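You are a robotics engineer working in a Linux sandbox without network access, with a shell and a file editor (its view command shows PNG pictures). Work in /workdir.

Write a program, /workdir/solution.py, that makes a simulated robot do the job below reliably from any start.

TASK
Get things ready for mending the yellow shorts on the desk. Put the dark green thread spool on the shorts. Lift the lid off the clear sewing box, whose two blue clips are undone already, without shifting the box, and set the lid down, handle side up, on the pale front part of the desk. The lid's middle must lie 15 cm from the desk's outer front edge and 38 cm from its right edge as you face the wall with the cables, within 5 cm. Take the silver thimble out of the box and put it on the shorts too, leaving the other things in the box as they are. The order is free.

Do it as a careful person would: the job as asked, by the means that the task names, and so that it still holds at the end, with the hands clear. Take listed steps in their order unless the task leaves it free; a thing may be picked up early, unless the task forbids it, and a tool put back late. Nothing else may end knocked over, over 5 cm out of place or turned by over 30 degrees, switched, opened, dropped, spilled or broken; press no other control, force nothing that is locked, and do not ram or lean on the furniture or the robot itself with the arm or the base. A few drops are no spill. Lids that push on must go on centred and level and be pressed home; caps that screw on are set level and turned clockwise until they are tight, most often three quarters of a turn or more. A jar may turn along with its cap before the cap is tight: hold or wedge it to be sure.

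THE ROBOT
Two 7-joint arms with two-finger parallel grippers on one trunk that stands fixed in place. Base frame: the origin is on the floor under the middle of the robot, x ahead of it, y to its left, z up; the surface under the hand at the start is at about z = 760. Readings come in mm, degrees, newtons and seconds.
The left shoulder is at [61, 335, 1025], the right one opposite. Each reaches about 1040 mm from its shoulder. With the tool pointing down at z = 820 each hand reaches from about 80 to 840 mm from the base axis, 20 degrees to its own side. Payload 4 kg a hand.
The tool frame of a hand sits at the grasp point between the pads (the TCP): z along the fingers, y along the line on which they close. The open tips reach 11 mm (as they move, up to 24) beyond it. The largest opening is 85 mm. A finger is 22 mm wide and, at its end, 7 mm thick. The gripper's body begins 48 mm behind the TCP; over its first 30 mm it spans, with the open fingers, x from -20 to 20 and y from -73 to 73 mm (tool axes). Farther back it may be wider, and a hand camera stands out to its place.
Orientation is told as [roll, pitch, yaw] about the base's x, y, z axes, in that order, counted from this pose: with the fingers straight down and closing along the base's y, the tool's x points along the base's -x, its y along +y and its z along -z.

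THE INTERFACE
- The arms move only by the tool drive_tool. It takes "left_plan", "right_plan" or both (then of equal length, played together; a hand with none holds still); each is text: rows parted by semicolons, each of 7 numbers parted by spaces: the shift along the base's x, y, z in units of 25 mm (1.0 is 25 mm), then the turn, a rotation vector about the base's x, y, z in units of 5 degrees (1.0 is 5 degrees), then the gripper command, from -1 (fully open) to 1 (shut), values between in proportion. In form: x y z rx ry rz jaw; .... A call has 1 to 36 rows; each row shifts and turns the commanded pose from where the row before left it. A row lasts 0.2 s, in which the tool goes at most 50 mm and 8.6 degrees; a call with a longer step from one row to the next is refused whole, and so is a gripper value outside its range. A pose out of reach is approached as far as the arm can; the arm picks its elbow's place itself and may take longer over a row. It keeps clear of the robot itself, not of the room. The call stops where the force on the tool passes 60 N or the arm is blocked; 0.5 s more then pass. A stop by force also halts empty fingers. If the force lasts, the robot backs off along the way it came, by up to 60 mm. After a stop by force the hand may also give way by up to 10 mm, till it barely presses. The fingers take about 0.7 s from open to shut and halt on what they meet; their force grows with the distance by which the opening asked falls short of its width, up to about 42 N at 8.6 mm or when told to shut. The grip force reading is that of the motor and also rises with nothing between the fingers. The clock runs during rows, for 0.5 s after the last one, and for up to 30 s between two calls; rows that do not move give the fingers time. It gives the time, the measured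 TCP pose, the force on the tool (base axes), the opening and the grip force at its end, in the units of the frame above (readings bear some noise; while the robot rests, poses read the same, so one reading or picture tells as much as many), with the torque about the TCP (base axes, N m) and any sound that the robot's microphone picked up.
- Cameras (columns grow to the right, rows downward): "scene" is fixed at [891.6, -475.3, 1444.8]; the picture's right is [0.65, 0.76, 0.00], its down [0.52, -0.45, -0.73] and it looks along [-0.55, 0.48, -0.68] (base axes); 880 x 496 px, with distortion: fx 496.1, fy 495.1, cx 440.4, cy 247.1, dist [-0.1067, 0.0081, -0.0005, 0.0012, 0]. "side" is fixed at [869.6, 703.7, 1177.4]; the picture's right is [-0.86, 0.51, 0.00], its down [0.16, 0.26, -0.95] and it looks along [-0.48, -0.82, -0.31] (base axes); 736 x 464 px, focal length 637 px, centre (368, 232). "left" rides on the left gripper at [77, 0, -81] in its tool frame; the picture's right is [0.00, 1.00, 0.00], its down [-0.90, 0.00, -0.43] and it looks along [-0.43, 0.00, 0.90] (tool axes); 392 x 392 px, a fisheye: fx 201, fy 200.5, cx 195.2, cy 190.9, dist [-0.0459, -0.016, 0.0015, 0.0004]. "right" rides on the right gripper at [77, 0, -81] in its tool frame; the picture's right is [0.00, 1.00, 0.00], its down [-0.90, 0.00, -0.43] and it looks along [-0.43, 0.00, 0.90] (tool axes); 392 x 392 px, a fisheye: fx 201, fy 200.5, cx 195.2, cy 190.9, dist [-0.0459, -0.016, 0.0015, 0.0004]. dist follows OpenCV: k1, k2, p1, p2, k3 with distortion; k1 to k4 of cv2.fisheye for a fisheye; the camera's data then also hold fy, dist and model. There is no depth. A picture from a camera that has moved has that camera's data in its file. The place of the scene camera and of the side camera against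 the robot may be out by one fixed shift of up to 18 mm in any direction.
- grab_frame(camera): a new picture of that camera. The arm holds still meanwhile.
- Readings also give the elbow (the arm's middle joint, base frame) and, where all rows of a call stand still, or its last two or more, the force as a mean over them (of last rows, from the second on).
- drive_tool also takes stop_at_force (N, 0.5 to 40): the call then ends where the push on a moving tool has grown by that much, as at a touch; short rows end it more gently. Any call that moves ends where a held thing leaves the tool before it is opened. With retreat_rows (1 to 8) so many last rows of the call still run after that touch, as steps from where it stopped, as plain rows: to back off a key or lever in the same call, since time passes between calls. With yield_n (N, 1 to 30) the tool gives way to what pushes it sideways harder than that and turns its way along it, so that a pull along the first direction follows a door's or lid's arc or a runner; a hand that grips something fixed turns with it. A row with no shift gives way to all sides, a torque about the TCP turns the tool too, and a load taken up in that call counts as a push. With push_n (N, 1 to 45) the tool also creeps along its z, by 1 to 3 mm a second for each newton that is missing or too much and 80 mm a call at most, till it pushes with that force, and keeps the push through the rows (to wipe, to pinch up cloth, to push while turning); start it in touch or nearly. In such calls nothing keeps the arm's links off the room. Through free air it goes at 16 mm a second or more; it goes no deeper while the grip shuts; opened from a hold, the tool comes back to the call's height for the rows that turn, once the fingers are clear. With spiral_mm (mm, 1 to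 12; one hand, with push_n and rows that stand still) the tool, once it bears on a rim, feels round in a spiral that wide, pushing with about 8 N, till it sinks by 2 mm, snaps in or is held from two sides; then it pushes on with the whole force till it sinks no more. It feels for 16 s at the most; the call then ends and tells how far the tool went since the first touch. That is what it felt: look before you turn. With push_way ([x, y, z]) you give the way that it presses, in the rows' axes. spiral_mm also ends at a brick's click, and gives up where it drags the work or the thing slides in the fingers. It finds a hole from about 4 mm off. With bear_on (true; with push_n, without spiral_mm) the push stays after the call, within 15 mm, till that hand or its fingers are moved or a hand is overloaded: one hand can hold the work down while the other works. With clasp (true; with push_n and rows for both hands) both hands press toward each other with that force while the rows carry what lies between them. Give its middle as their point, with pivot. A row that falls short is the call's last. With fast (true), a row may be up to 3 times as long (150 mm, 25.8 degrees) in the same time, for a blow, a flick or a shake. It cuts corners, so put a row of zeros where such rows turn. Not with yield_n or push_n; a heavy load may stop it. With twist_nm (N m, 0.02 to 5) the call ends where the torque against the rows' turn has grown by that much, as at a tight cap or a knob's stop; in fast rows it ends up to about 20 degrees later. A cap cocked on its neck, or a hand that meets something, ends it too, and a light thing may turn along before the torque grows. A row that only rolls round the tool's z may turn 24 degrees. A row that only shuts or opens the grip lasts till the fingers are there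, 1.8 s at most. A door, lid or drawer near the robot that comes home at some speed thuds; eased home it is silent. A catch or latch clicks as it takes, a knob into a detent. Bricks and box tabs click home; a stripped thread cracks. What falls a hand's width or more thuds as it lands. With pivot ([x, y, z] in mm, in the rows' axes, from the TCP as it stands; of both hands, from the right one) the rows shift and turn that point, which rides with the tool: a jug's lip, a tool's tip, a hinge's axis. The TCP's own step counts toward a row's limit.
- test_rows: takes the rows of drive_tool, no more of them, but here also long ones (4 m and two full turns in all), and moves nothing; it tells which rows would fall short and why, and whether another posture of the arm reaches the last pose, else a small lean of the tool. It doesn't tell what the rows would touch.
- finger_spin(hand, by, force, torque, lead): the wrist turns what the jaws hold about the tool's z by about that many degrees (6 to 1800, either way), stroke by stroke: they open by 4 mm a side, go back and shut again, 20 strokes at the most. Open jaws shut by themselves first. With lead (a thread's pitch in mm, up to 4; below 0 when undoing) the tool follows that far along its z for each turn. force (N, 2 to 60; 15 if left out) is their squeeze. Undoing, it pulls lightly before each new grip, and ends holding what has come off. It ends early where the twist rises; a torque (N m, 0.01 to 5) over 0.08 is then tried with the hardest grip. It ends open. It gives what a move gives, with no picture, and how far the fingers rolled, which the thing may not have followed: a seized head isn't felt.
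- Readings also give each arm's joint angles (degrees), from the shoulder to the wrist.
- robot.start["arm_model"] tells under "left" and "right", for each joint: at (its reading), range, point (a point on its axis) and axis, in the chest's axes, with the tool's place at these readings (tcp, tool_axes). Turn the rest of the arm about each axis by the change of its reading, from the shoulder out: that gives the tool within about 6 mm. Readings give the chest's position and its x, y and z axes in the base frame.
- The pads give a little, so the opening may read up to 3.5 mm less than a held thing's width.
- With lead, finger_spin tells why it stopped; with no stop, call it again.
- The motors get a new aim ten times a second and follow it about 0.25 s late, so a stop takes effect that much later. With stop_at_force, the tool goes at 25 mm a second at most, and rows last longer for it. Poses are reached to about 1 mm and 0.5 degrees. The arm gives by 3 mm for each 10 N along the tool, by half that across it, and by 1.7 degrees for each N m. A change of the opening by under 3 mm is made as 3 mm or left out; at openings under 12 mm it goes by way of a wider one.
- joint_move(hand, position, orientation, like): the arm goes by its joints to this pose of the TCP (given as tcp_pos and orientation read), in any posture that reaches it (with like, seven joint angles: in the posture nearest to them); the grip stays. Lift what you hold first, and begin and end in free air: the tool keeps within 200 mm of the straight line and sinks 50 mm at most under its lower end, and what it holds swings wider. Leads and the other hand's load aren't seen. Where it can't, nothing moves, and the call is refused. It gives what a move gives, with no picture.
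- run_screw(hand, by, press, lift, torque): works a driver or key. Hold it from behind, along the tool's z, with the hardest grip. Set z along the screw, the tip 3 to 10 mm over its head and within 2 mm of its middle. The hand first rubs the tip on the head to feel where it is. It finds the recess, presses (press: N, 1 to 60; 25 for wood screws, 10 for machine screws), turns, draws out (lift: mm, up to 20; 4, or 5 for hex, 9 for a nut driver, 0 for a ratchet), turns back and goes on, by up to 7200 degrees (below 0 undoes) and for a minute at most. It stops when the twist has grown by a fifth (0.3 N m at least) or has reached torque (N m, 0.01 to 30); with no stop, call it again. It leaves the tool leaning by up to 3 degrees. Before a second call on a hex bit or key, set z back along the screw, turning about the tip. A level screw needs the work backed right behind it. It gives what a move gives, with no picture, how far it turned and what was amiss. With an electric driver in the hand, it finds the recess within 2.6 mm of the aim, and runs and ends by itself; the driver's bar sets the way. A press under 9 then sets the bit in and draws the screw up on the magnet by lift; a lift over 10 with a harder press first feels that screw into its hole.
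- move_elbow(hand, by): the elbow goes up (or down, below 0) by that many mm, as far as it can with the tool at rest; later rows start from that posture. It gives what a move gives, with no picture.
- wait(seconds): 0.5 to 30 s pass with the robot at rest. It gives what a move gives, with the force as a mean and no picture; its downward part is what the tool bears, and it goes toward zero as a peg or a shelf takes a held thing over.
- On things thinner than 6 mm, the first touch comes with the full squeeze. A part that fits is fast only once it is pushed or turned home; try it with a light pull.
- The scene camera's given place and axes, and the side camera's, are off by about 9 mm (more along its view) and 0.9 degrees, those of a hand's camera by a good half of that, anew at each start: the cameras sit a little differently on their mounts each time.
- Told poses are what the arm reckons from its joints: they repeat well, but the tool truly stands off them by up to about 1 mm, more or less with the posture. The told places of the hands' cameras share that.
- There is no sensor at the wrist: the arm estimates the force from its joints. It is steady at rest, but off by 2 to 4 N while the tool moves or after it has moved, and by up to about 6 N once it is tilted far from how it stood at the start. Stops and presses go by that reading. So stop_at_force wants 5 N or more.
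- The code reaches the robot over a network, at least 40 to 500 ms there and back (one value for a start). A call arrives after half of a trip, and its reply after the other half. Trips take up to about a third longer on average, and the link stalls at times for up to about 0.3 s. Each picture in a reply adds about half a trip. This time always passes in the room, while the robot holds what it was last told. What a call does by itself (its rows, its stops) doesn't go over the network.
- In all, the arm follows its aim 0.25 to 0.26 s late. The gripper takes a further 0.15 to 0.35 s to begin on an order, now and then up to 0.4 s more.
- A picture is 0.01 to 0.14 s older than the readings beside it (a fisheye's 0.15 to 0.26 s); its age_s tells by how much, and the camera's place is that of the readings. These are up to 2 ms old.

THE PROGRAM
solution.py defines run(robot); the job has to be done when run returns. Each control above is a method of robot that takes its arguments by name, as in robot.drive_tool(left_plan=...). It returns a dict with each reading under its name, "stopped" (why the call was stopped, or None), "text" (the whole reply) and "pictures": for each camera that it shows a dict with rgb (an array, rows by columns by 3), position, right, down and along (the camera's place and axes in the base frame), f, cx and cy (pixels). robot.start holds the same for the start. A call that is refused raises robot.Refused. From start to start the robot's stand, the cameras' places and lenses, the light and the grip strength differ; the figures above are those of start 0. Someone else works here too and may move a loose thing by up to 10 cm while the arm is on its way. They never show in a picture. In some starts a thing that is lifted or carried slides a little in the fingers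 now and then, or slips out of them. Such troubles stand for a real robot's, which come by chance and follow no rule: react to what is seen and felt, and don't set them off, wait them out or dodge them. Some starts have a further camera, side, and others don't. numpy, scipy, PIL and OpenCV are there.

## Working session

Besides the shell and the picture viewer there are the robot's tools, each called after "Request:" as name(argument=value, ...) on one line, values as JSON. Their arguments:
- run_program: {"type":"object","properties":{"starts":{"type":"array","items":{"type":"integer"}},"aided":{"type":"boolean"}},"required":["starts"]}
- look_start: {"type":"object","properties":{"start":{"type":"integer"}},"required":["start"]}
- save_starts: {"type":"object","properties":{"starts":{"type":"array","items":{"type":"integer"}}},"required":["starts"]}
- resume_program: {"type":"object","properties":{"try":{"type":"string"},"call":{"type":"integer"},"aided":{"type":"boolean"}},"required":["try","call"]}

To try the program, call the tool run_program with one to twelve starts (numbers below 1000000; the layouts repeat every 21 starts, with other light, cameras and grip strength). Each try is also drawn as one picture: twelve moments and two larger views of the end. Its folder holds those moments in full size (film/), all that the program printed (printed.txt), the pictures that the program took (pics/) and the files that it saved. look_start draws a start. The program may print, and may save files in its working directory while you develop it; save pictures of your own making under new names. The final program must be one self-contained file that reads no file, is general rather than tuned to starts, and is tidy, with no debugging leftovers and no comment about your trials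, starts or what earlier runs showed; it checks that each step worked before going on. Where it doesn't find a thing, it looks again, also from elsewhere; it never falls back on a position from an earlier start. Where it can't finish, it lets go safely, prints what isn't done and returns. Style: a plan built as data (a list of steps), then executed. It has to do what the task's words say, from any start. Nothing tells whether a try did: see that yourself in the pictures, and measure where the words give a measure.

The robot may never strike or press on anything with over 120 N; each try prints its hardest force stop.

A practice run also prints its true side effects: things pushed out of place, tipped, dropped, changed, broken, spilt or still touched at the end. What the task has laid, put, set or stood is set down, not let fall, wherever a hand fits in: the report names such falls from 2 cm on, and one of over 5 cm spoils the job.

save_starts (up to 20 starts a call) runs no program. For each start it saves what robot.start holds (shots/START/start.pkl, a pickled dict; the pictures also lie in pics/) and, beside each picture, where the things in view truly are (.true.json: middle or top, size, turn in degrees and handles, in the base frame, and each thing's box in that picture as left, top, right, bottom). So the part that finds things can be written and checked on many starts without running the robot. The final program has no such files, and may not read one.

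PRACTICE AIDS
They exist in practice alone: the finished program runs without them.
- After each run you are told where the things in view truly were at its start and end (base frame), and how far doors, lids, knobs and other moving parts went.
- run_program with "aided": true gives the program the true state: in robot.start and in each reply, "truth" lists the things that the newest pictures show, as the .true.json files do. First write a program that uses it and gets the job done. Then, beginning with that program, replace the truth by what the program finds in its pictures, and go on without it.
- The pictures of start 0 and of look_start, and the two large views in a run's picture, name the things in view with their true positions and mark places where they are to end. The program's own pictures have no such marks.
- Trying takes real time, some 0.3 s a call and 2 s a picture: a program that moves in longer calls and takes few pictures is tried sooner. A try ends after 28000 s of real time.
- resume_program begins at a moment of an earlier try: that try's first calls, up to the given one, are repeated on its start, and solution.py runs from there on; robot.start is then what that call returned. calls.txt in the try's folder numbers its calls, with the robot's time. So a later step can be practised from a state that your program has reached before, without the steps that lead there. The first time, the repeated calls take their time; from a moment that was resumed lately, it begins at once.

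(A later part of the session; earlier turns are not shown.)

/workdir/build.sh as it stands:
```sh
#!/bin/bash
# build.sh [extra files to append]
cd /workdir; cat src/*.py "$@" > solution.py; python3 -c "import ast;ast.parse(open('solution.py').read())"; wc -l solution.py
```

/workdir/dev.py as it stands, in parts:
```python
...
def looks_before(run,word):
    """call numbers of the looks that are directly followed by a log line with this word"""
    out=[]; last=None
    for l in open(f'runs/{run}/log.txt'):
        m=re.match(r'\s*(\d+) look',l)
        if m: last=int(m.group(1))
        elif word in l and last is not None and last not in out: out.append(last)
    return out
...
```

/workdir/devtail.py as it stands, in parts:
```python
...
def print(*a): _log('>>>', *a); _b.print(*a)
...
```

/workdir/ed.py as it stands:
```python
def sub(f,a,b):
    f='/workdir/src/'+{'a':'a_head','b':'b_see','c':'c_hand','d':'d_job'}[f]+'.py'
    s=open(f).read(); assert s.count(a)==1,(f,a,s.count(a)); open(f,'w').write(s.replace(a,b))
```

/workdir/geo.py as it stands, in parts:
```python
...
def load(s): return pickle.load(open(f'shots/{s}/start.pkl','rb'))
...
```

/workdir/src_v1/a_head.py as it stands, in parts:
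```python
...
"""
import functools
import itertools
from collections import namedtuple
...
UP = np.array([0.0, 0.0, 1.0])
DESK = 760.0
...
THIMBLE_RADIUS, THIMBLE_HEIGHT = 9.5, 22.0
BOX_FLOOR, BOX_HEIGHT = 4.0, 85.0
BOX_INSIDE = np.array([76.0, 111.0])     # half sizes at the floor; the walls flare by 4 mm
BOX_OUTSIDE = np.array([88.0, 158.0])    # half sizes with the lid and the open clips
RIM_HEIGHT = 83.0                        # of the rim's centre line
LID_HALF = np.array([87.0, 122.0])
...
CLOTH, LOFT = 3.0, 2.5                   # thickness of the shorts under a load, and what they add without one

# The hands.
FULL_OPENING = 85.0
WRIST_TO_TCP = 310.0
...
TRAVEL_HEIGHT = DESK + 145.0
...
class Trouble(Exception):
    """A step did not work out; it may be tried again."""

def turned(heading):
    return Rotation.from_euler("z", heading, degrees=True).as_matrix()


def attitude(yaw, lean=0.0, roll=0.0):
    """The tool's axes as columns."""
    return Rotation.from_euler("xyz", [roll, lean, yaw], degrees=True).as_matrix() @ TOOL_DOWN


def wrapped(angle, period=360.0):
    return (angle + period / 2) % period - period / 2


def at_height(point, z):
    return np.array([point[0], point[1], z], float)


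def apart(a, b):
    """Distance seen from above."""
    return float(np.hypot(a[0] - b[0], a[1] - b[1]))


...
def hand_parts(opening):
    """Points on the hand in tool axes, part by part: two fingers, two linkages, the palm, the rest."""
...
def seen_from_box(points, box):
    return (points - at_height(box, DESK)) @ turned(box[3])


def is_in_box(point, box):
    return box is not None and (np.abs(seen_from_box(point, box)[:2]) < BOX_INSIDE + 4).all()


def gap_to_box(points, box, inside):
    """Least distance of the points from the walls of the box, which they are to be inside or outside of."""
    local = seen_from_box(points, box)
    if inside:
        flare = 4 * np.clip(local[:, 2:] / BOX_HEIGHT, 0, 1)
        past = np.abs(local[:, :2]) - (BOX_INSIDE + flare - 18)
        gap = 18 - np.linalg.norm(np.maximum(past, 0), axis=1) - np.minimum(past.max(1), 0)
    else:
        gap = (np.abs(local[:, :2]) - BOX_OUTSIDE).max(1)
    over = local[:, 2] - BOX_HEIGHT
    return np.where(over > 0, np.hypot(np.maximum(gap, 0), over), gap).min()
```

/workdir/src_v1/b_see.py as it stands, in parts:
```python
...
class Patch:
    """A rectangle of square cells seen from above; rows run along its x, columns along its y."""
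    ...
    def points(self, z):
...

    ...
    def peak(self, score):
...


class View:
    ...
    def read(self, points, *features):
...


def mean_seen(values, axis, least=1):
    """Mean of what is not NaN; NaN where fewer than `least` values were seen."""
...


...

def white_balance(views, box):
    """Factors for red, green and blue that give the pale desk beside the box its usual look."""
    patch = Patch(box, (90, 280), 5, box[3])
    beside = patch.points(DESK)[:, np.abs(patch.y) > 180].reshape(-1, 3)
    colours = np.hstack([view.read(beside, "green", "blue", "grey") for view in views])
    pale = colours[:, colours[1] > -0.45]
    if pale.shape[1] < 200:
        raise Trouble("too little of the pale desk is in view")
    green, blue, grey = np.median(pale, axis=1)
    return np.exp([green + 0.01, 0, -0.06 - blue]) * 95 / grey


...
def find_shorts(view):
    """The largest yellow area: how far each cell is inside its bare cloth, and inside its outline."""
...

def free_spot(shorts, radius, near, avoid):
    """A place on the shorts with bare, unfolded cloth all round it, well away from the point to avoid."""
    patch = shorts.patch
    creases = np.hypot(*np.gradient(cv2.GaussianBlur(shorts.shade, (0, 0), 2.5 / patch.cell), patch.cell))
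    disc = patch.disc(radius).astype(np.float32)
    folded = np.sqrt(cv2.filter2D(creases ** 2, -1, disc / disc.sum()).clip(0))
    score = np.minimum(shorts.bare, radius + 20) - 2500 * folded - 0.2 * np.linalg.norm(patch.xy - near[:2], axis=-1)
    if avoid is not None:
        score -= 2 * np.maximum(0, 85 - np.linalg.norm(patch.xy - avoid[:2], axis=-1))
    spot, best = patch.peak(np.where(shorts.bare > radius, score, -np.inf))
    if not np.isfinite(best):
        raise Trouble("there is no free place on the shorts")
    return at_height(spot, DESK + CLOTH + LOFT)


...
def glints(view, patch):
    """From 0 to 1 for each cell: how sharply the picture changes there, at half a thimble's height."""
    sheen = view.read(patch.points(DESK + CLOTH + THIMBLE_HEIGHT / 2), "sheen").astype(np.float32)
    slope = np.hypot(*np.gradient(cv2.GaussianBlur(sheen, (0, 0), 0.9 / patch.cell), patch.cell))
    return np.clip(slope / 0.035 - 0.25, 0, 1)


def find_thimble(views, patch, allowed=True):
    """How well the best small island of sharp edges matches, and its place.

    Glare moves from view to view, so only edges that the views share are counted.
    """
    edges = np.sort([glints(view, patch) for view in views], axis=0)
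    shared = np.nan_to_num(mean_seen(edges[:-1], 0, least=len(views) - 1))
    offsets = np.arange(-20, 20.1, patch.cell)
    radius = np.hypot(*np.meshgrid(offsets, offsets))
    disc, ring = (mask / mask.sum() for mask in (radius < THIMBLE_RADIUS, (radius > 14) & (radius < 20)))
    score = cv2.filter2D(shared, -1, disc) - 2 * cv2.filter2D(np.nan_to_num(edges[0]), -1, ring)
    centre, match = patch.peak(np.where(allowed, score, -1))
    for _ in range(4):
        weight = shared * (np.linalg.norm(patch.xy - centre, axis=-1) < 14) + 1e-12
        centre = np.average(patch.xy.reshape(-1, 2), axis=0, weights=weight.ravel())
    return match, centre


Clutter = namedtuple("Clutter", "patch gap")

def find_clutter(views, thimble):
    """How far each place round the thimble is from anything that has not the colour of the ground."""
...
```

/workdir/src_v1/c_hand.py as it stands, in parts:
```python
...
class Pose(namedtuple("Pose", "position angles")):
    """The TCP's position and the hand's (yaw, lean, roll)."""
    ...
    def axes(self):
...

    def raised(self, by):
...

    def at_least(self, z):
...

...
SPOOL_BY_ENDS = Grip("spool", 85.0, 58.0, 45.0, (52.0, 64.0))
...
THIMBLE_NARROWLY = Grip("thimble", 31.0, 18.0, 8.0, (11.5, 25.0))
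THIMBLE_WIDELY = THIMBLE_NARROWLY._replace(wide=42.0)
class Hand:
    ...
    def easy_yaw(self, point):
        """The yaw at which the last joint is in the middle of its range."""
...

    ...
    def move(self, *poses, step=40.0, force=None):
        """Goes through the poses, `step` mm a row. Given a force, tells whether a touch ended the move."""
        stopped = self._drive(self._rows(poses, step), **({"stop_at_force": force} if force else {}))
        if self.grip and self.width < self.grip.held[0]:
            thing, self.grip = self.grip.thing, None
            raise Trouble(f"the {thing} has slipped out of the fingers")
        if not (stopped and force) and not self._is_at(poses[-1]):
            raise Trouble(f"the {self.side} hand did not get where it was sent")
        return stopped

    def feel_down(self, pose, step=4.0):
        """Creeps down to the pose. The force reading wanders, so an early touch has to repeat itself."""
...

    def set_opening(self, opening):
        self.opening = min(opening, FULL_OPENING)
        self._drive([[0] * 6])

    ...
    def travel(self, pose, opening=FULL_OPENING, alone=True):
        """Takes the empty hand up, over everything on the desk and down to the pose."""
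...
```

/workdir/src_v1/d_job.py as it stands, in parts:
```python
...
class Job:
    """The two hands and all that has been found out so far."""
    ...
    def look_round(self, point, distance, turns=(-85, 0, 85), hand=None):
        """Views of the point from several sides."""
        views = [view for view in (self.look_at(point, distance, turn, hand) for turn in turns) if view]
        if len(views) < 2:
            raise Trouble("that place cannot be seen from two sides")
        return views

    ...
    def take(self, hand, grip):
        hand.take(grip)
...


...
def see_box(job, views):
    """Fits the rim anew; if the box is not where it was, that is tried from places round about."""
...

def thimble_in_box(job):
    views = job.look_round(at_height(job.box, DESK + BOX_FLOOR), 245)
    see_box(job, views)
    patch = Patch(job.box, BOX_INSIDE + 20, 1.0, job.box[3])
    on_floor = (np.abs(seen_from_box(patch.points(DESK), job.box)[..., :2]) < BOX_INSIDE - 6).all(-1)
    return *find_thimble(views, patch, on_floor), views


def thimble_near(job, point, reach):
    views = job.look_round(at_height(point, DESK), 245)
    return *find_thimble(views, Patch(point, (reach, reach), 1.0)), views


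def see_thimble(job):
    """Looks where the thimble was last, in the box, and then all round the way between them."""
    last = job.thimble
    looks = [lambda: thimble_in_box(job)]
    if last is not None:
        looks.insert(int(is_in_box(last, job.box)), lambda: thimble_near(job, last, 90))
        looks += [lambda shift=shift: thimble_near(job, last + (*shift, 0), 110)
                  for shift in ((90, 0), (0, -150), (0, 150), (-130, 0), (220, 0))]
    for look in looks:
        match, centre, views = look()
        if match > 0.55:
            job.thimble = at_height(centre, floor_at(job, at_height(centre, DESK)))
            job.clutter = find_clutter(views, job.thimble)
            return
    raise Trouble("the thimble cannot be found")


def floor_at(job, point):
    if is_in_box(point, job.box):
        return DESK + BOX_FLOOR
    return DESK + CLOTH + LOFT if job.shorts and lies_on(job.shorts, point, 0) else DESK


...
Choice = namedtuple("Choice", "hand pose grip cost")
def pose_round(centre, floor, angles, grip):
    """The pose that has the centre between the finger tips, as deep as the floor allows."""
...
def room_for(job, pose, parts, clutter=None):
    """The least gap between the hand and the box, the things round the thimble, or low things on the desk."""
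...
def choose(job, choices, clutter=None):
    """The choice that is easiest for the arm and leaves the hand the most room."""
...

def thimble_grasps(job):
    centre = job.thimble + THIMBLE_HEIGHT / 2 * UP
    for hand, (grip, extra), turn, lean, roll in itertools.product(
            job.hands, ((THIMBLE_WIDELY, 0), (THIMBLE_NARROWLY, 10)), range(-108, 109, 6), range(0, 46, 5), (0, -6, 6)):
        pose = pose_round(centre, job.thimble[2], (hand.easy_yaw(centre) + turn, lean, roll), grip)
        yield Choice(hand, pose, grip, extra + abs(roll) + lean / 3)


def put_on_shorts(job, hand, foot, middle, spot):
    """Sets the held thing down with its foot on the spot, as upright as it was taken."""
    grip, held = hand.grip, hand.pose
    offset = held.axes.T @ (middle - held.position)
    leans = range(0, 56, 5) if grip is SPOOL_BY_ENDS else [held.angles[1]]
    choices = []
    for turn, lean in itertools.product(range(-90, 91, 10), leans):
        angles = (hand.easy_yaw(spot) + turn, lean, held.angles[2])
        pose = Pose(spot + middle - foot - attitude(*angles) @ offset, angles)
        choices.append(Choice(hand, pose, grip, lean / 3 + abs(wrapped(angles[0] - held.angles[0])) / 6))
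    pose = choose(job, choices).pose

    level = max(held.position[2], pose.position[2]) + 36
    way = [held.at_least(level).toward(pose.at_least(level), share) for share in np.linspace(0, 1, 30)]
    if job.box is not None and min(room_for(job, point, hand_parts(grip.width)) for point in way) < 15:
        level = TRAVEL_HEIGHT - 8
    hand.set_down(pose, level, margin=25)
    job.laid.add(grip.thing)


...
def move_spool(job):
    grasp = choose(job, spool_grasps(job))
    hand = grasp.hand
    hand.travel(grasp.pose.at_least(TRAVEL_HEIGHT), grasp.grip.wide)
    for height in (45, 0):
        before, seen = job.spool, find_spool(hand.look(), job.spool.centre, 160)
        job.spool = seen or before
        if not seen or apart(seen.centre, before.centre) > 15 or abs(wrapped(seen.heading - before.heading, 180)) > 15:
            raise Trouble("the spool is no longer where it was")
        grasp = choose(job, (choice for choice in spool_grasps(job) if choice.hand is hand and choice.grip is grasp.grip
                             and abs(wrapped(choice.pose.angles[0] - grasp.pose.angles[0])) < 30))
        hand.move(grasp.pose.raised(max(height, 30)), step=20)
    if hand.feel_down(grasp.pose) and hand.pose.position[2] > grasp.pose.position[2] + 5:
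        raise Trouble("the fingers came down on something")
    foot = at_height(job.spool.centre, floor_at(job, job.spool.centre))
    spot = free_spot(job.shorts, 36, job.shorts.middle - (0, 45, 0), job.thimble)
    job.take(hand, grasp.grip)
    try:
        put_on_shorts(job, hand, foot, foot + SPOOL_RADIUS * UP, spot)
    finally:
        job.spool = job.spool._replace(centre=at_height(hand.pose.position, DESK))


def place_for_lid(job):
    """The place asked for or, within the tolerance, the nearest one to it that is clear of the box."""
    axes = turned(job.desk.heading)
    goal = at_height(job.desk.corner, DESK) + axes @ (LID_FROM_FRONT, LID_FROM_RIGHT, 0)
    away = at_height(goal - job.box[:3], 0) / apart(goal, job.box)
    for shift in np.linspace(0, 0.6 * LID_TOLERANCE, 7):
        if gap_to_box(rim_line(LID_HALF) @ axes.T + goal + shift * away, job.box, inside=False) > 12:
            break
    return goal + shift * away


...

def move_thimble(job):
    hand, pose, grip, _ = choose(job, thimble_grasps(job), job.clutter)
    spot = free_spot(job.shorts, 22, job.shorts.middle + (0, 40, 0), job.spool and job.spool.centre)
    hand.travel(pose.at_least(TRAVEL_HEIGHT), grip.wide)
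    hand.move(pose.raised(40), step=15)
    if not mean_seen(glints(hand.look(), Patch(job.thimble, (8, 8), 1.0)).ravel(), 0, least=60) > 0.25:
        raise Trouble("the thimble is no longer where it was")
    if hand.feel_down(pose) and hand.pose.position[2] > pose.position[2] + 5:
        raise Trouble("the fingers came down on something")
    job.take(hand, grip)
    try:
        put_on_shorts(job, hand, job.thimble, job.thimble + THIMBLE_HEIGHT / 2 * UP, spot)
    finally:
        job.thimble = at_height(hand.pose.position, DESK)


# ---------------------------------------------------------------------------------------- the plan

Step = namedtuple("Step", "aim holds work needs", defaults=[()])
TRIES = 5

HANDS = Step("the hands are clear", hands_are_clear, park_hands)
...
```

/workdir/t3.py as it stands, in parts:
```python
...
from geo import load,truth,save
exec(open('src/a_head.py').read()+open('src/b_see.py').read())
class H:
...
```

View /workdir/v/m.png

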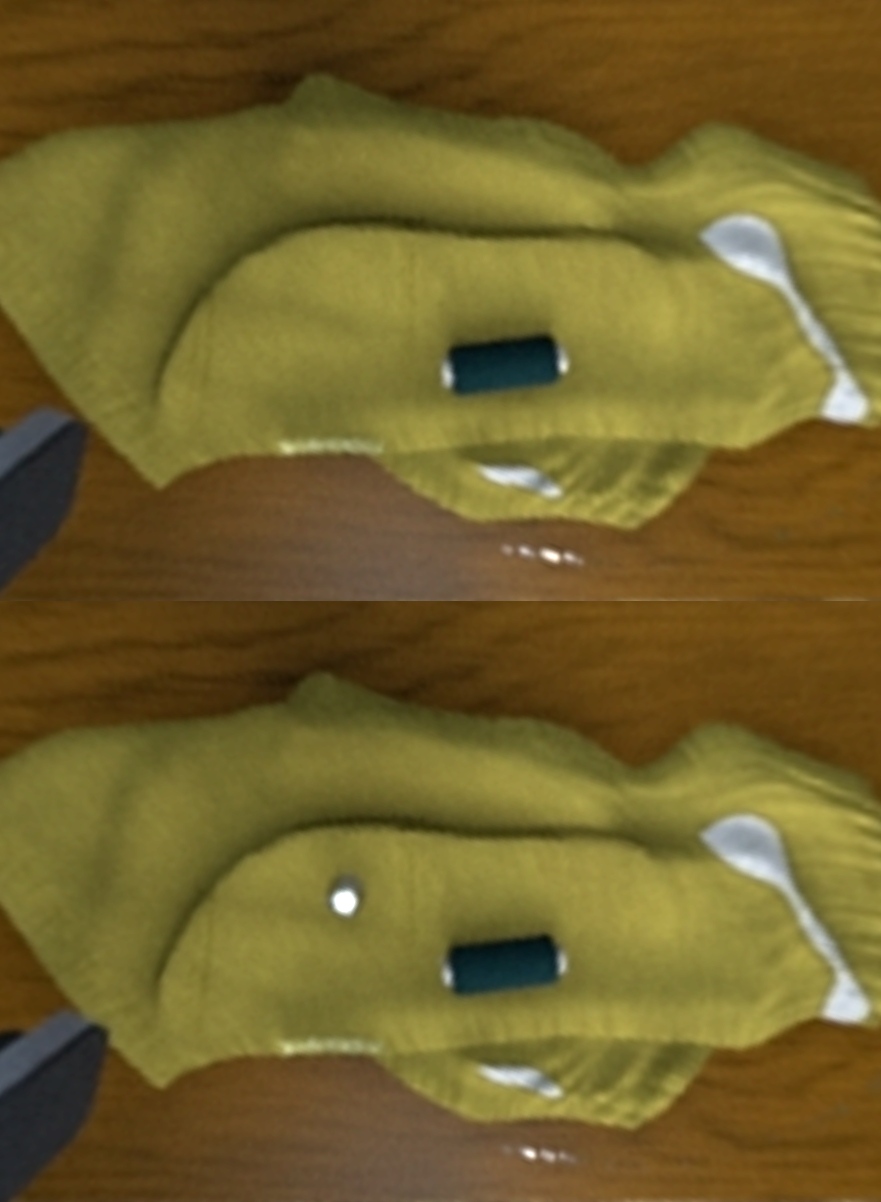

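```bash
cd /workdir; python3 - <<'EOF'
from ed import sub
# outside of the box flares
sub('a','''BOX_INSIDE = np.array([76.0, 111.0])     # half sizes at the floor; the walls flare by 4 mm
BOX_OUTSIDE = np.array([88.0, 158.0])    # half sizes with the lid and the open clips
''','''BOX_INSIDE = np.array([76.0, 111.0])     # half sizes at the floor; the walls flare by 4 mm
BOX_OUTSIDE = np.array([80.0, 152.0])    # the same with the open clips; rim and lid stand out by 8 mm more
''')
sub('a','''    if inside:
        flare = 4 * np.clip(local[:, 2:] / BOX_HEIGHT, 0, 1)
        past = np.abs(local[:, :2]) - (BOX_INSIDE + flare - 18)
        gap = 18 - np.linalg.norm(np.maximum(past, 0), axis=1) - np.minimum(past.max(1), 0)
    else:
        gap = (np.abs(local[:, :2]) - BOX_OUTSIDE).max(1)
''','''    height = np.clip(local[:, 2:] / BOX_HEIGHT, 0, 1)
    if inside:
        past = np.abs(local[:, :2]) - (BOX_INSIDE + 4 * height - 18)
        gap = 18 - np.linalg.norm(np.maximum(past, 0), axis=1) - np.minimum(past.max(1), 0)
    else:
        gap = (np.abs(local[:, :2]) - (BOX_OUTSIDE + 8 * height)).max(1)
''')
sub('d','job.box, inside=False) > 12:','job.box, inside=False) > 20:')
# thimble finder
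sub('b','''def white_balance(''','''def is_silver(green, blue):
    return (np.abs(green) < 0.16) & (blue > -0.35)


def white_balance(''')
s=open('src/b_see.py').read()
i=s.index('def find_thimble'); j=s.index('Clutter = namedtuple')
s=s[:i]+'''def find_thimble(views, patch, allowed):
    """The middle of a small silvery island that has sharp edges on every side.

    Glare moves from view to view, so only edges that the views share are counted.
    """
    edges = np.sort([glints(view, patch) for view in views], axis=0)
    shared = np.nan_to_num(mean_seen(edges[:-1], 0, least=len(views) - 1))
    silver = np.mean([is_silver(*view.read(patch.points(THIMBLE_SEEN_AT), "green", "blue")) for view in views], axis=0)
    x, y = np.meshgrid(*[np.arange(-20, 20.1, patch.cell)] * 2)
    radius, sector = np.hypot(x, y), np.round(np.degrees(np.arctan2(y, x)) / 45) % 8

    def mean_over(values, mask):
        return cv2.filter2D(values, -1, mask / mask.sum())

    sides = np.sort([mean_over(shared, (radius >= 6) & (radius < 12) & (sector == k)) for k in range(8)], axis=0)
    score = sides[:4].mean(0) - 2 * mean_over(np.nan_to_num(edges[0]), (radius >= 15) & (radius < 20))
    centre, match = patch.peak(np.where(allowed & (mean_over(silver, radius < THIMBLE_RADIUS) > 0.3), score, -1))
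    if match < 0.29:
        return None
    for _ in range(4):
        weight = shared * (np.linalg.norm(patch.xy - centre, axis=-1) < 14)
        centre = np.average(patch.xy.reshape(-1, 2), axis=0, weights=weight.ravel())
    return centre


'''+s[j:]
open('src/b_see.py','w').write(s)
sub('b','view.read(patch.points(DESK + CLOTH + THIMBLE_HEIGHT / 2), "sheen")','view.read(patch.points(THIMBLE_SEEN_AT), "sheen")')
sub('a','''
# The hands.''','''THIMBLE_SEEN_AT = DESK + CLOTH + THIMBLE_HEIGHT / 2

# The hands.''')
sub('b','''def free_spot(shorts, radius, near, avoid):''','''def free_spot(shorts, near, avoid, radius=36.0):''')
sub('d','free_spot(job.shorts, 36, ','free_spot(job.shorts, ')
sub('d','free_spot(job.shorts, 22, ','free_spot(job.shorts, ')
s=open('src/d_job.py').read()
i=s.index('def thimble_in_box'); j=s.index('def floor_at')
s=s[:i]+'''def thimble_in_box(job):
    views = job.look_round(at_height(job.box, DESK + BOX_FLOOR), 245)
    see_box(job, views)
    patch = Patch(job.box, BOX_INSIDE + 20, 1.0, job.box[3])
    on_floor = (np.abs(seen_from_box(patch.points(DESK), job.box)[..., :2]) < BOX_INSIDE - 6).all(-1)
    return find_thimble(views, patch, on_floor), views


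def thimble_near(point, job):
    views = job.look_round(at_height(point, DESK), 245)
    patch = Patch(point, (120, 120), 1.0)
    allowed = (np.abs(patch.xy - point[:2]) < 100).all(-1)
    if job.spool:
        allowed &= np.linalg.norm(patch.xy - job.spool.centre[:2], axis=-1) > 42      # its ends glint, too
    return find_thimble(views, patch, allowed), views


def see_thimble(job):
    """Looks where the thimble was last, in the box, and then all round the way from there to the shorts."""
    looks = [thimble_in_box]
    if job.thimble is not None:
        looks.insert(int(is_in_box(job.thimble, job.box)), functools.partial(thimble_near, job.thimble))
    midway = (job.box[:2] + job.shorts.middle[:2]) / 2
    looks += [functools.partial(thimble_near, midway + (x, y)) for x in (0, 180, -180) for y in (0, -180, 180)]
    for look in looks:
        with contextlib.suppress(OutOfSight):
            centre, views = look(job)
            if centre is not None:
                job.thimble = at_height(centre, floor_at(job, at_height(centre, DESK)))
                job.clutter = find_clutter(views, job.thimble)
                return
    raise Trouble("the thimble cannot be found")


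'''+s[j:]
open('src/d_job.py','w').write(s)
sub('a','import functools\n','import contextlib\nimport functools\n')
sub('a','''def turned(''','''class OutOfSight(Trouble):
    """The hands cannot bring their cameras to a place."""


def turned(''')
sub('d','raise Trouble("that place cannot be seen from two sides")','raise OutOfSight("that place cannot be seen from two sides")')
# grasps
sub('d','range(-108, 109, 6), range(0, 46, 5), (0, -6, 6)):','range(-108, 109, 6), range(-25, 46, 5), (0, -6, 6)):')
sub('d','yield Choice(hand, pose, grip, extra + abs(roll) + lean / 3)','yield Choice(hand, pose, grip, extra + abs(roll) + abs(lean) / 3)')
sub('d','''    """Sets the held thing down with its foot on the spot, as upright as it was taken."""
    grip, held = hand.grip, hand.pose
    offset = held.axes.T @ (middle - held.position)
    leans = range(0, 56, 5) if grip is SPOOL_BY_ENDS else [held.angles[1]]
    choices = []
    for turn, lean in itertools.product(range(-90, 91, 10), leans):
        angles = (hand.easy_yaw(spot) + turn, lean, held.angles[2])
        pose = Pose(spot + middle - foot - attitude(*angles) @ offset, angles)
        choices.append(Choice(hand, pose, grip, lean / 3 + abs(wrapped(angles[0] - held.angles[0])) / 6))
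''','''    """Sets the held thing down with its foot on the spot, as upright as it was taken if the arm reaches so."""
    grip, held = hand.grip, hand.taken_at
    offset = held.axes.T @ (middle - held.position)
    choices = []
    for turn, lean in itertools.product(range(-90, 91, 10), range(-25, 56, 5)):
        angles = (hand.easy_yaw(spot) + turn, lean, held.angles[2])
        pose = Pose(spot + middle - foot - attitude(*angles) @ offset, angles)
        tipping = abs(lean) / 3 if grip is SPOOL_BY_ENDS else 5 * abs(lean - held.angles[1])
        choices.append(Choice(hand, pose, grip, tipping + abs(wrapped(angles[0] - held.angles[0])) / 6))
''')
sub('d','way = [held.at_least(level)','way = [hand.pose.at_least(level)')
sub('d','''    hand.travel(pose.at_least(TRAVEL_HEIGHT), grip.wide)
    hand.move(pose.raised(40), step=15)
''','''    back = UP if is_in_box(job.thimble, job.box) else pose.axes[:, 2] / pose.axes[2, 2]     # the rim overhangs outside
    far, near = (Pose(pose.position + height * back, pose.angles) for height in (110, 40))
    hand.travel(far, grip.wide)
    hand.move(near, step=15)
''')
sub('d','''    try:
        put_on_shorts(job, hand, job.thimble,''','''    try:
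        hand.move(near, step=12)
        put_on_shorts(job, hand, job.thimble,''')
sub('c','''            thing, self.grip = self.grip.thing, None
            raise Trouble(f"the {thing} has slipped out of the fingers")''','''            grip, self.grip = self.grip, None
            self.set_opening(grip.wide)
            raise Trouble(f"the {grip.thing} has slipped out of the fingers")''')
EOF
cat > t_th10.py <<'EOF'
from t_th2 import *
err=[];miss=[];fp=[]
for r in pickle.load(open('thsets.pkl','rb')):
    if r['run'] not in globals().setdefault('C',{}): C.clear(); C[r['run']]=byn(r['run'])
    P=C[r['run']]; vs=[V(P[n]) for n in r['ns']]
    p=Patch(r['a'],(120,120),1.0); ok=(np.abs(p.xy-r['a'][:2])<100).all(-1)
    if 'spool' in r['tr']: ok&=np.linalg.norm(p.xy-r['tr']['spool'][:2],axis=-1)>42
    c=find_thimble(vs,p,ok); vis=np.abs(r['T'][:2]-r['a'][:2]).max()<98
    if c is None:
        if vis: miss.append((r['run'],r['ns']))
    elif apart(c,r['T'])>15: fp.append((r['run'],r['ns'],c))
    else: err.append((round(apart(c,r['T']),1),r['run'][:3],r['tilt']))
print('miss',miss,'fp',fp,len(err)); print(sorted(err)[::-1][:25]); print(np.median([e[0] for e in err]))
for run in ('012_start1001','012_start80008','012_start4004','011_start24'):
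    P=byn(run); n=looks_before(run,'find_shorts'); 
    for k in n[:3]:
        s=find_shorts(V(P[k])); sp=free_spot(s,s.middle-(0,45,0),None); c=th(P[k],'pair of shorts')['centre']
        print(run,k,sp-c,free_spot(s,s.middle+(0,40,0),sp)-c,free_spot(s,s.middle+(0,40,0),sp,22)-c)
EOF
python3 t_th10.py
```

```text
miss [] fp [] 97
[(4.0, '013', 94), (3.8, '013', 94), (3.5, '013', 94), (3.4, '013', 94), (3.4, '013', 5), (3.2, '013', 166), (3.2, '013', 94), (3.1, '013', 94), (3.1, '013', 5), (3.0, '013', 94), (3.0, '013', 5), (3.0, '013', 5), (2.9, '013', 94), (2.9, '013', 5), (2.9, '013', 0), (2.8, '013', 94), (2.8, '013', 94), (2.8, '013', 5), (2.8, '013', 0), (2.7, '013', 166), (2.7, '013', 4), (2.7, '013', 0), (2.6, '013', 94), (2.6, '013', 94), (2.6, '013', 94)]
2.1
012_start1001 25 [ -28.9 -112.2   -0.5] [-34.9 -26.2  -0.5] [-34.9 -26.2  -0.5]
012_start1001 27 [ -5.4 -31.3  -0.5] [-1.4 54.7 -0.5] [10.6 52.7 -0.5]
012_start1001 45 [-2.5 45.7 -0.5] [ 33.5 155.7  -0.5] [ 53.5 115.7  -0.5]
012_start80008 25 [-11.3 -63.7  -0.5] [-7.3 22.3 -0.5] [ 6.7 20.3 -0.5]
012_start80008 27 [-10.7 -52.5  -0.5] [-6.7 33.5 -0.5] [ 7.3 31.5 -0.5]
012_start80008 29 [-10.  -34.1  -0.5] [-6.  51.9 -0.5] [ 6.  49.9 -0.5]
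012_start4004 25 [-12.1 -97.4  -0.5] [-34.1 -15.4  -0.5] [-36.1 -13.4  -0.5]
012_start4004 27 [ -7.2 -26.8  -0.5] [-5.2 59.2 -0.5] [ 8.8 59.2 -0.5]
012_start4004 45 [-2.8 53.2 -0.5] [ 27.2 165.2  -0.5] [ 53.2 119.2  -0.5]
011_start24 25 [ -29.1 -114.7   -0.5] [-35.1 -28.7  -0.5] [-35.1 -28.7  -0.5]
011_start24 27 [ -7.5 -33.4  -0.5] [-1.5 52.6 -0.5] [ 8.5 50.6 -0.5]
011_start24 47 [ -24.2 -111.9   -0.5] [-6.2 56.1 -0.5] [ 7.8 38.1 -0.5]
```

```bash
cd /workdir; python3 - <<'EOF'
from ed import sub
s=open('src/d_job.py').read()
i=s.index('def move_thimble'); j=s.index('# ---------------------------------------------------------------------------------------- the plan')
s=s[:i]+'''def move_thimble(job):
    hand, pose, grip, _ = choose(job, thimble_grasps(job), job.clutter)
    spot = free_spot(job.shorts, job.shorts.middle + (0, 40, 0), job.spool and job.spool.centre)
    way_out = UP if is_in_box(job.thimble, job.box) else pose.axes[:, 2] / pose.axes[2, 2]   # from under the rim
    above = Pose(pose.position + 40 * way_out, pose.angles)
    hand.travel(above.at_least(TRAVEL_HEIGHT), grip.wide)
    hand.move(above, step=15)
    if not mean_seen(glints(hand.look(), Patch(job.thimble, (8, 8), 1.0)).ravel(), 0, least=60) > 0.25:
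        raise Trouble("the thimble is no longer where it was")
    try:
        hand.reach_down(pose)
        job.take(hand, grip)
    finally:
        hand.move(above, step=12)
    try:
        put_on_shorts(job, hand, job.thimble, job.thimble + THIMBLE_HEIGHT / 2 * UP, spot)
    finally:
        job.thimble = at_height(hand.pose.position, DESK)


'''+s[j:]
open('src/d_job.py','w').write(s)
sub('d','''    if hand.feel_down(grasp.pose) and hand.pose.position[2] > grasp.pose.position[2] + 5:
        raise Trouble("the fingers came down on something")
''','''    hand.reach_down(grasp.pose)
''')
sub('c','''    def set_opening(''','''    def reach_down(self, pose):
        if self.feel_down(pose) and self.pose.position[2] > pose.position[2] + 5:
            raise Trouble("the fingers came down on something")

    def set_opening(''')
EOF
cat > t_g.py <<'EOF'
from dev import *
class Rb:
    start={s+k:v for s in('left','right') for k,v in (('_tcp_pos',[400,0,1100]),('_orientation',[0,0,0]),('_width',85))}; start['pictures']={}
for bx,by in ((370,150),(420,250),(520,150),(520,250)):
  for rel in ((89,-105),(94,54),(95,33),(89,0),(100,-60),(-90,0),(-95,-70),(116,-137),(48,-70),(66,-100),(0,-165)):
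    job=Job(Rb()); job.box=np.array([bx,by,843.,0,0,0]); job.thimble=np.array([bx+rel[0],by+rel[1],760.]); job.thimble[2]=floor_at(job,job.thimble)
    t=time.time()
    try: c=choose(job,thimble_grasps(job)); print((bx,by),rel,c.hand.side,np.round(c.pose.angles),c.grip.wide,'room %.1f'%room_for(job,c.pose,hand_parts(c.grip.wide)),'%.1fs'%(time.time()-t))
    except Trouble as e: print((bx,by),rel,e)
EOF
python3 t_g.py
```

```text
(370, 150) (89, -105) no hand can get there
(370, 150) (94, 54) left [180. -25.   0.] 42.0 room 1.8 0.7s
(370, 150) (95, 33) left [177. -25.   6.] 42.0 room 3.6 0.8s
(370, 150) (89, 0) no hand can get there
(370, 150) (100, -60) left [179. -25.   6.] 42.0 room 8.3 0.6s
(370, 150) (-90, 0) no hand can get there
(370, 150) (-95, -70) no hand can get there
(370, 150) (116, -137) left [167.  -5.   0.] 42.0 room 10.3 0.3s
(370, 150) (48, -70) right [157.  40.   6.] 42.0 room 9.3 0.8s
(370, 150) (66, -100) no hand can get there
(370, 150) (0, -165) right [274.  45.   6.] 42.0 room 6.0 0.8s
(420, 250) (89, -105) no hand can get there
(420, 250) (94, 54) left [182. -25.  -6.] 42.0 room 2.8 0.6s
(420, 250) (95, 33) left [179. -25.   0.] 42.0 room 2.6 0.6s
(420, 250) (89, 0) no hand can get there
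(420, 250) (100, -60) left [180. -25.   0.] 42.0 room 7.6 0.4s
(420, 250) (-90, 0) no hand can get there
(420, 250) (-95, -70) right [183.  25.   6.] 42.0 room 3.4 0.7s
(420, 250) (116, -137) left [167.  -5.   0.] 42.0 room 10.3 0.3s
(420, 250) (48, -70) right [154.  40.   6.] 42.0 room 9.2 0.7s
(420, 250) (66, -100) no hand can get there
(420, 250) (0, -165) right [265.  45.  -6.] 42.0 room 5.8 0.7s
(520, 150) (89, -105) no hand can get there
(520, 150) (94, 54) left [179. -20.   6.] 42.0 room 2.2 0.6s
(520, 150) (95, 33) left [177. -25.   6.] 42.0 room 3.2 0.6s
(520, 150) (89, 0) no hand can get there
(520, 150) (100, -60) left [180. -20.   6.] 42.0 room 7.4 0.6s
(520, 150) (-90, 0) right [185.  45.   6.] 42.0 room 2.7 0.7s
(520, 150) (-95, -70) right [175.  45.  -6.] 42.0 room 7.4 0.7s
(520, 150) (116, -137) left [181.   0.   0.] 42.0 room 8.5 0.3s
(520, 150) (48, -70) left [153.  40.   6.] 42.0 room 9.0 0.5s
(520, 150) (66, -100) no hand can get there
(520, 150) (0, -165) right [275.  45.   6.] 42.0 room 5.6 0.7s
(520, 250) (89, -105) no hand can get there
(520, 250) (94, 54) left [183. -25.  -6.] 42.0 room 2.5 0.5s
(520, 250) (95, 33) left [181. -20.   0.] 42.0 room 2.2 0.5s
(520, 250) (89, 0) no hand can get there
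(520, 250) (100, -60) left [177. -25.   6.] 42.0 room 8.6 0.5s
(520, 250) (-90, 0) right [184.  45.   6.] 42.0 room 3.0 0.6s
(520, 250) (-95, -70) right [175.  45.  -6.] 42.0 room 7.4 0.7s
(520, 250) (116, -137) left [165.  -5.   0.] 42.0 room 9.7 0.3s
(520, 250) (48, -70) left [157.  40.   6.] 42.0 room 9.5 0.5s
(520, 250) (66, -100) no hand can get there
(520, 250) (0, -165) right [264.  45.  -6.] 42.0 room 5.3 0.7s
```

```bash
cd /workdir; cat > t_g2.py <<'EOF'
from dev import *
class Rb:
    start={s+k:v for s in('left','right') for k,v in (('_tcp_pos',[400,0,1100]),('_orientation',[0,0,0]),('_width',85))}; start['pictures']={}
def grasps(job,shifts,rolls):
    centre = job.thimble + THIMBLE_HEIGHT / 2 * UP
    for hand, (grip, extra), turn, lean, roll, sh in itertools.product(
            job.hands, ((THIMBLE_NARROWLY, 10),), range(-108, 109, 6), range(-25, 46, 5), rolls, shifts):
        yaw=hand.easy_yaw(centre) + turn
        pose = pose_round(centre+turned(yaw)[:,0]*sh, job.thimble[2], (yaw, lean, roll), grip)
        yield Choice(hand, pose, grip, extra + abs(roll) + abs(lean) / 3+4*abs(sh))
def cell(a):
    (x,y),sh,ro=a
    job=Job(Rb()); job.box=np.array([470,200,843.,0,0,0]); job.thimble=np.array([470+x,200+y,760.]); job.thimble[2]=floor_at(job,job.thimble)
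    try: c=choose(job,grasps(job,sh,ro)); return '%3d'%room_for(job,c.pose,hand_parts(c.grip.wide))
    except Trouble: return '  .'
from multiprocessing import Pool
with Pool(2) as p:
  for sh,ro in (((0,),(0,-6,6)),((0,-5,5),(0,-6,6)),((0,),(0,-6,6,-15,15))):
    print(sh,ro)
    for x in (90,66,58,45,0,-45,-58,-66): print('%4d'%x,''.join(p.map(cell,[((x,y),sh,ro) for y in (-100,-92,-80,-50,0,50,80,92,100)])))
EOF
time python3 t_g2.py
```

```text
(0,) (0, -6, 6)
  90   .  .  .  .  .  .  .  .  .
  66   .  .  .  3  2  3  .  .  .
  58   .  .  3  8  8  7  3  .  .
  45   .  4  8  9 10 11  9  3  .
   0   5  9  9 15 31 11 10  9  5
 -45   .  3  9  9 11 10  8  3  .
 -58   .  .  .  7  7  7  .  .  .
 -66   .  .  .  .  .  .  .  .  .
(0, -5, 5) (0, -6, 6)
  90   2  2  1  2  2  3  2  2  3
  66   .  .  .  6  8  6  1  .  .
  58   .  2  5  8  8  7  5  2  .
  45   .  4  8  9 10 11  9  8  2
   0   9  9  9 15 31 11 10  9  9
 -45   .  7  9  9 11 10  8  8  2
 -58   .  2  5  7 10  7  5  1  .
 -66   .  .  .  2  4  4  .  .  .
(0,) (0, -6, 6, -15, 15)
  90   .  .  .  .  .  .  .  .  .
  66   .  .  .  5  5  6  .  .  .
  58   .  1  6  8  8  9  5  .  .
  45   .  7  8  9 10 11  9  7  1
   0   6  9  9 15 31 11 10  9  5
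 -45   .  6  9  9 11 10  8  7  1
 -58   .  .  3  8  7  8  3  .  .
 -66   .  .  .  .  .  .  .  .  .
real	1m10.059s
user	2m10.431s
sys	0m0.113s
```

```bash
cd /workdir; python3 - <<'EOF'
from ed import sub
s=open('src/d_job.py').read()
i=s.index('def thimble_grasps'); j=s.index('def put_on_shorts')
s=s[:i]+'''def thimble_grasps(job):
    """Close to a wall, the thimble may have to be taken with narrow jaws, or off the middle of the pads."""
    centre = job.thimble + THIMBLE_HEIGHT / 2 * UP
    for aside, hand, (grip, extra), turn, lean, roll in itertools.product(
            (0, -5, 5), job.hands, ((THIMBLE_WIDELY, 0), (THIMBLE_NARROWLY, 10)),
            range(-108, 109, 6), range(-25, 46, 5), (0, -6, 6)):
        yaw = hand.easy_yaw(centre) + turn
        pose = pose_round(centre + aside * turned(yaw)[:, 0], job.thimble[2], (yaw, lean, roll), grip)
        yield Choice(hand, pose, grip, extra + 8 * abs(aside) + abs(roll) + abs(lean) / 3)


'''+s[j:]
open('src/d_job.py','w').write(s)
EOF
python3 t_g.py | head -12; cat > faults.py <<'EOF'
_SEED = 0
_THINGS = {'thimble': (15, 330)}
EOF
./build.sh devtail.py faulttail.py faults.py
```

```text
(370, 150) (89, -105) left [180. -25.   0.] 42.0 room 1.8 2.6s
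(370, 150) (94, 54) left [180. -25.   0.] 42.0 room 6.8 2.0s
(370, 150) (95, 33) left [177. -25.   6.] 42.0 room 3.6 1.8s
(370, 150) (89, 0) left [179. -25.   6.] 42.0 room 2.3 2.6s
(370, 150) (100, -60) left [179. -25.   6.] 42.0 room 8.3 1.3s
(370, 150) (-90, 0) no hand can get there
(370, 150) (-95, -70) right [183.  15.   6.] 42.0 room 4.9 2.0s
(370, 150) (116, -137) left [167.  -5.   0.] 42.0 room 10.3 0.9s
(370, 150) (48, -70) right [157.  40.   6.] 42.0 room 9.3 1.4s
(370, 150) (66, -100) no hand can get there
(370, 150) (0, -165) right [274.  45.   6.] 42.0 room 6.0 1.6s
(420, 250) (89, -105) left [181. -25.  -6.] 42.0 room 2.3 2.3s
1224 solution.py
```

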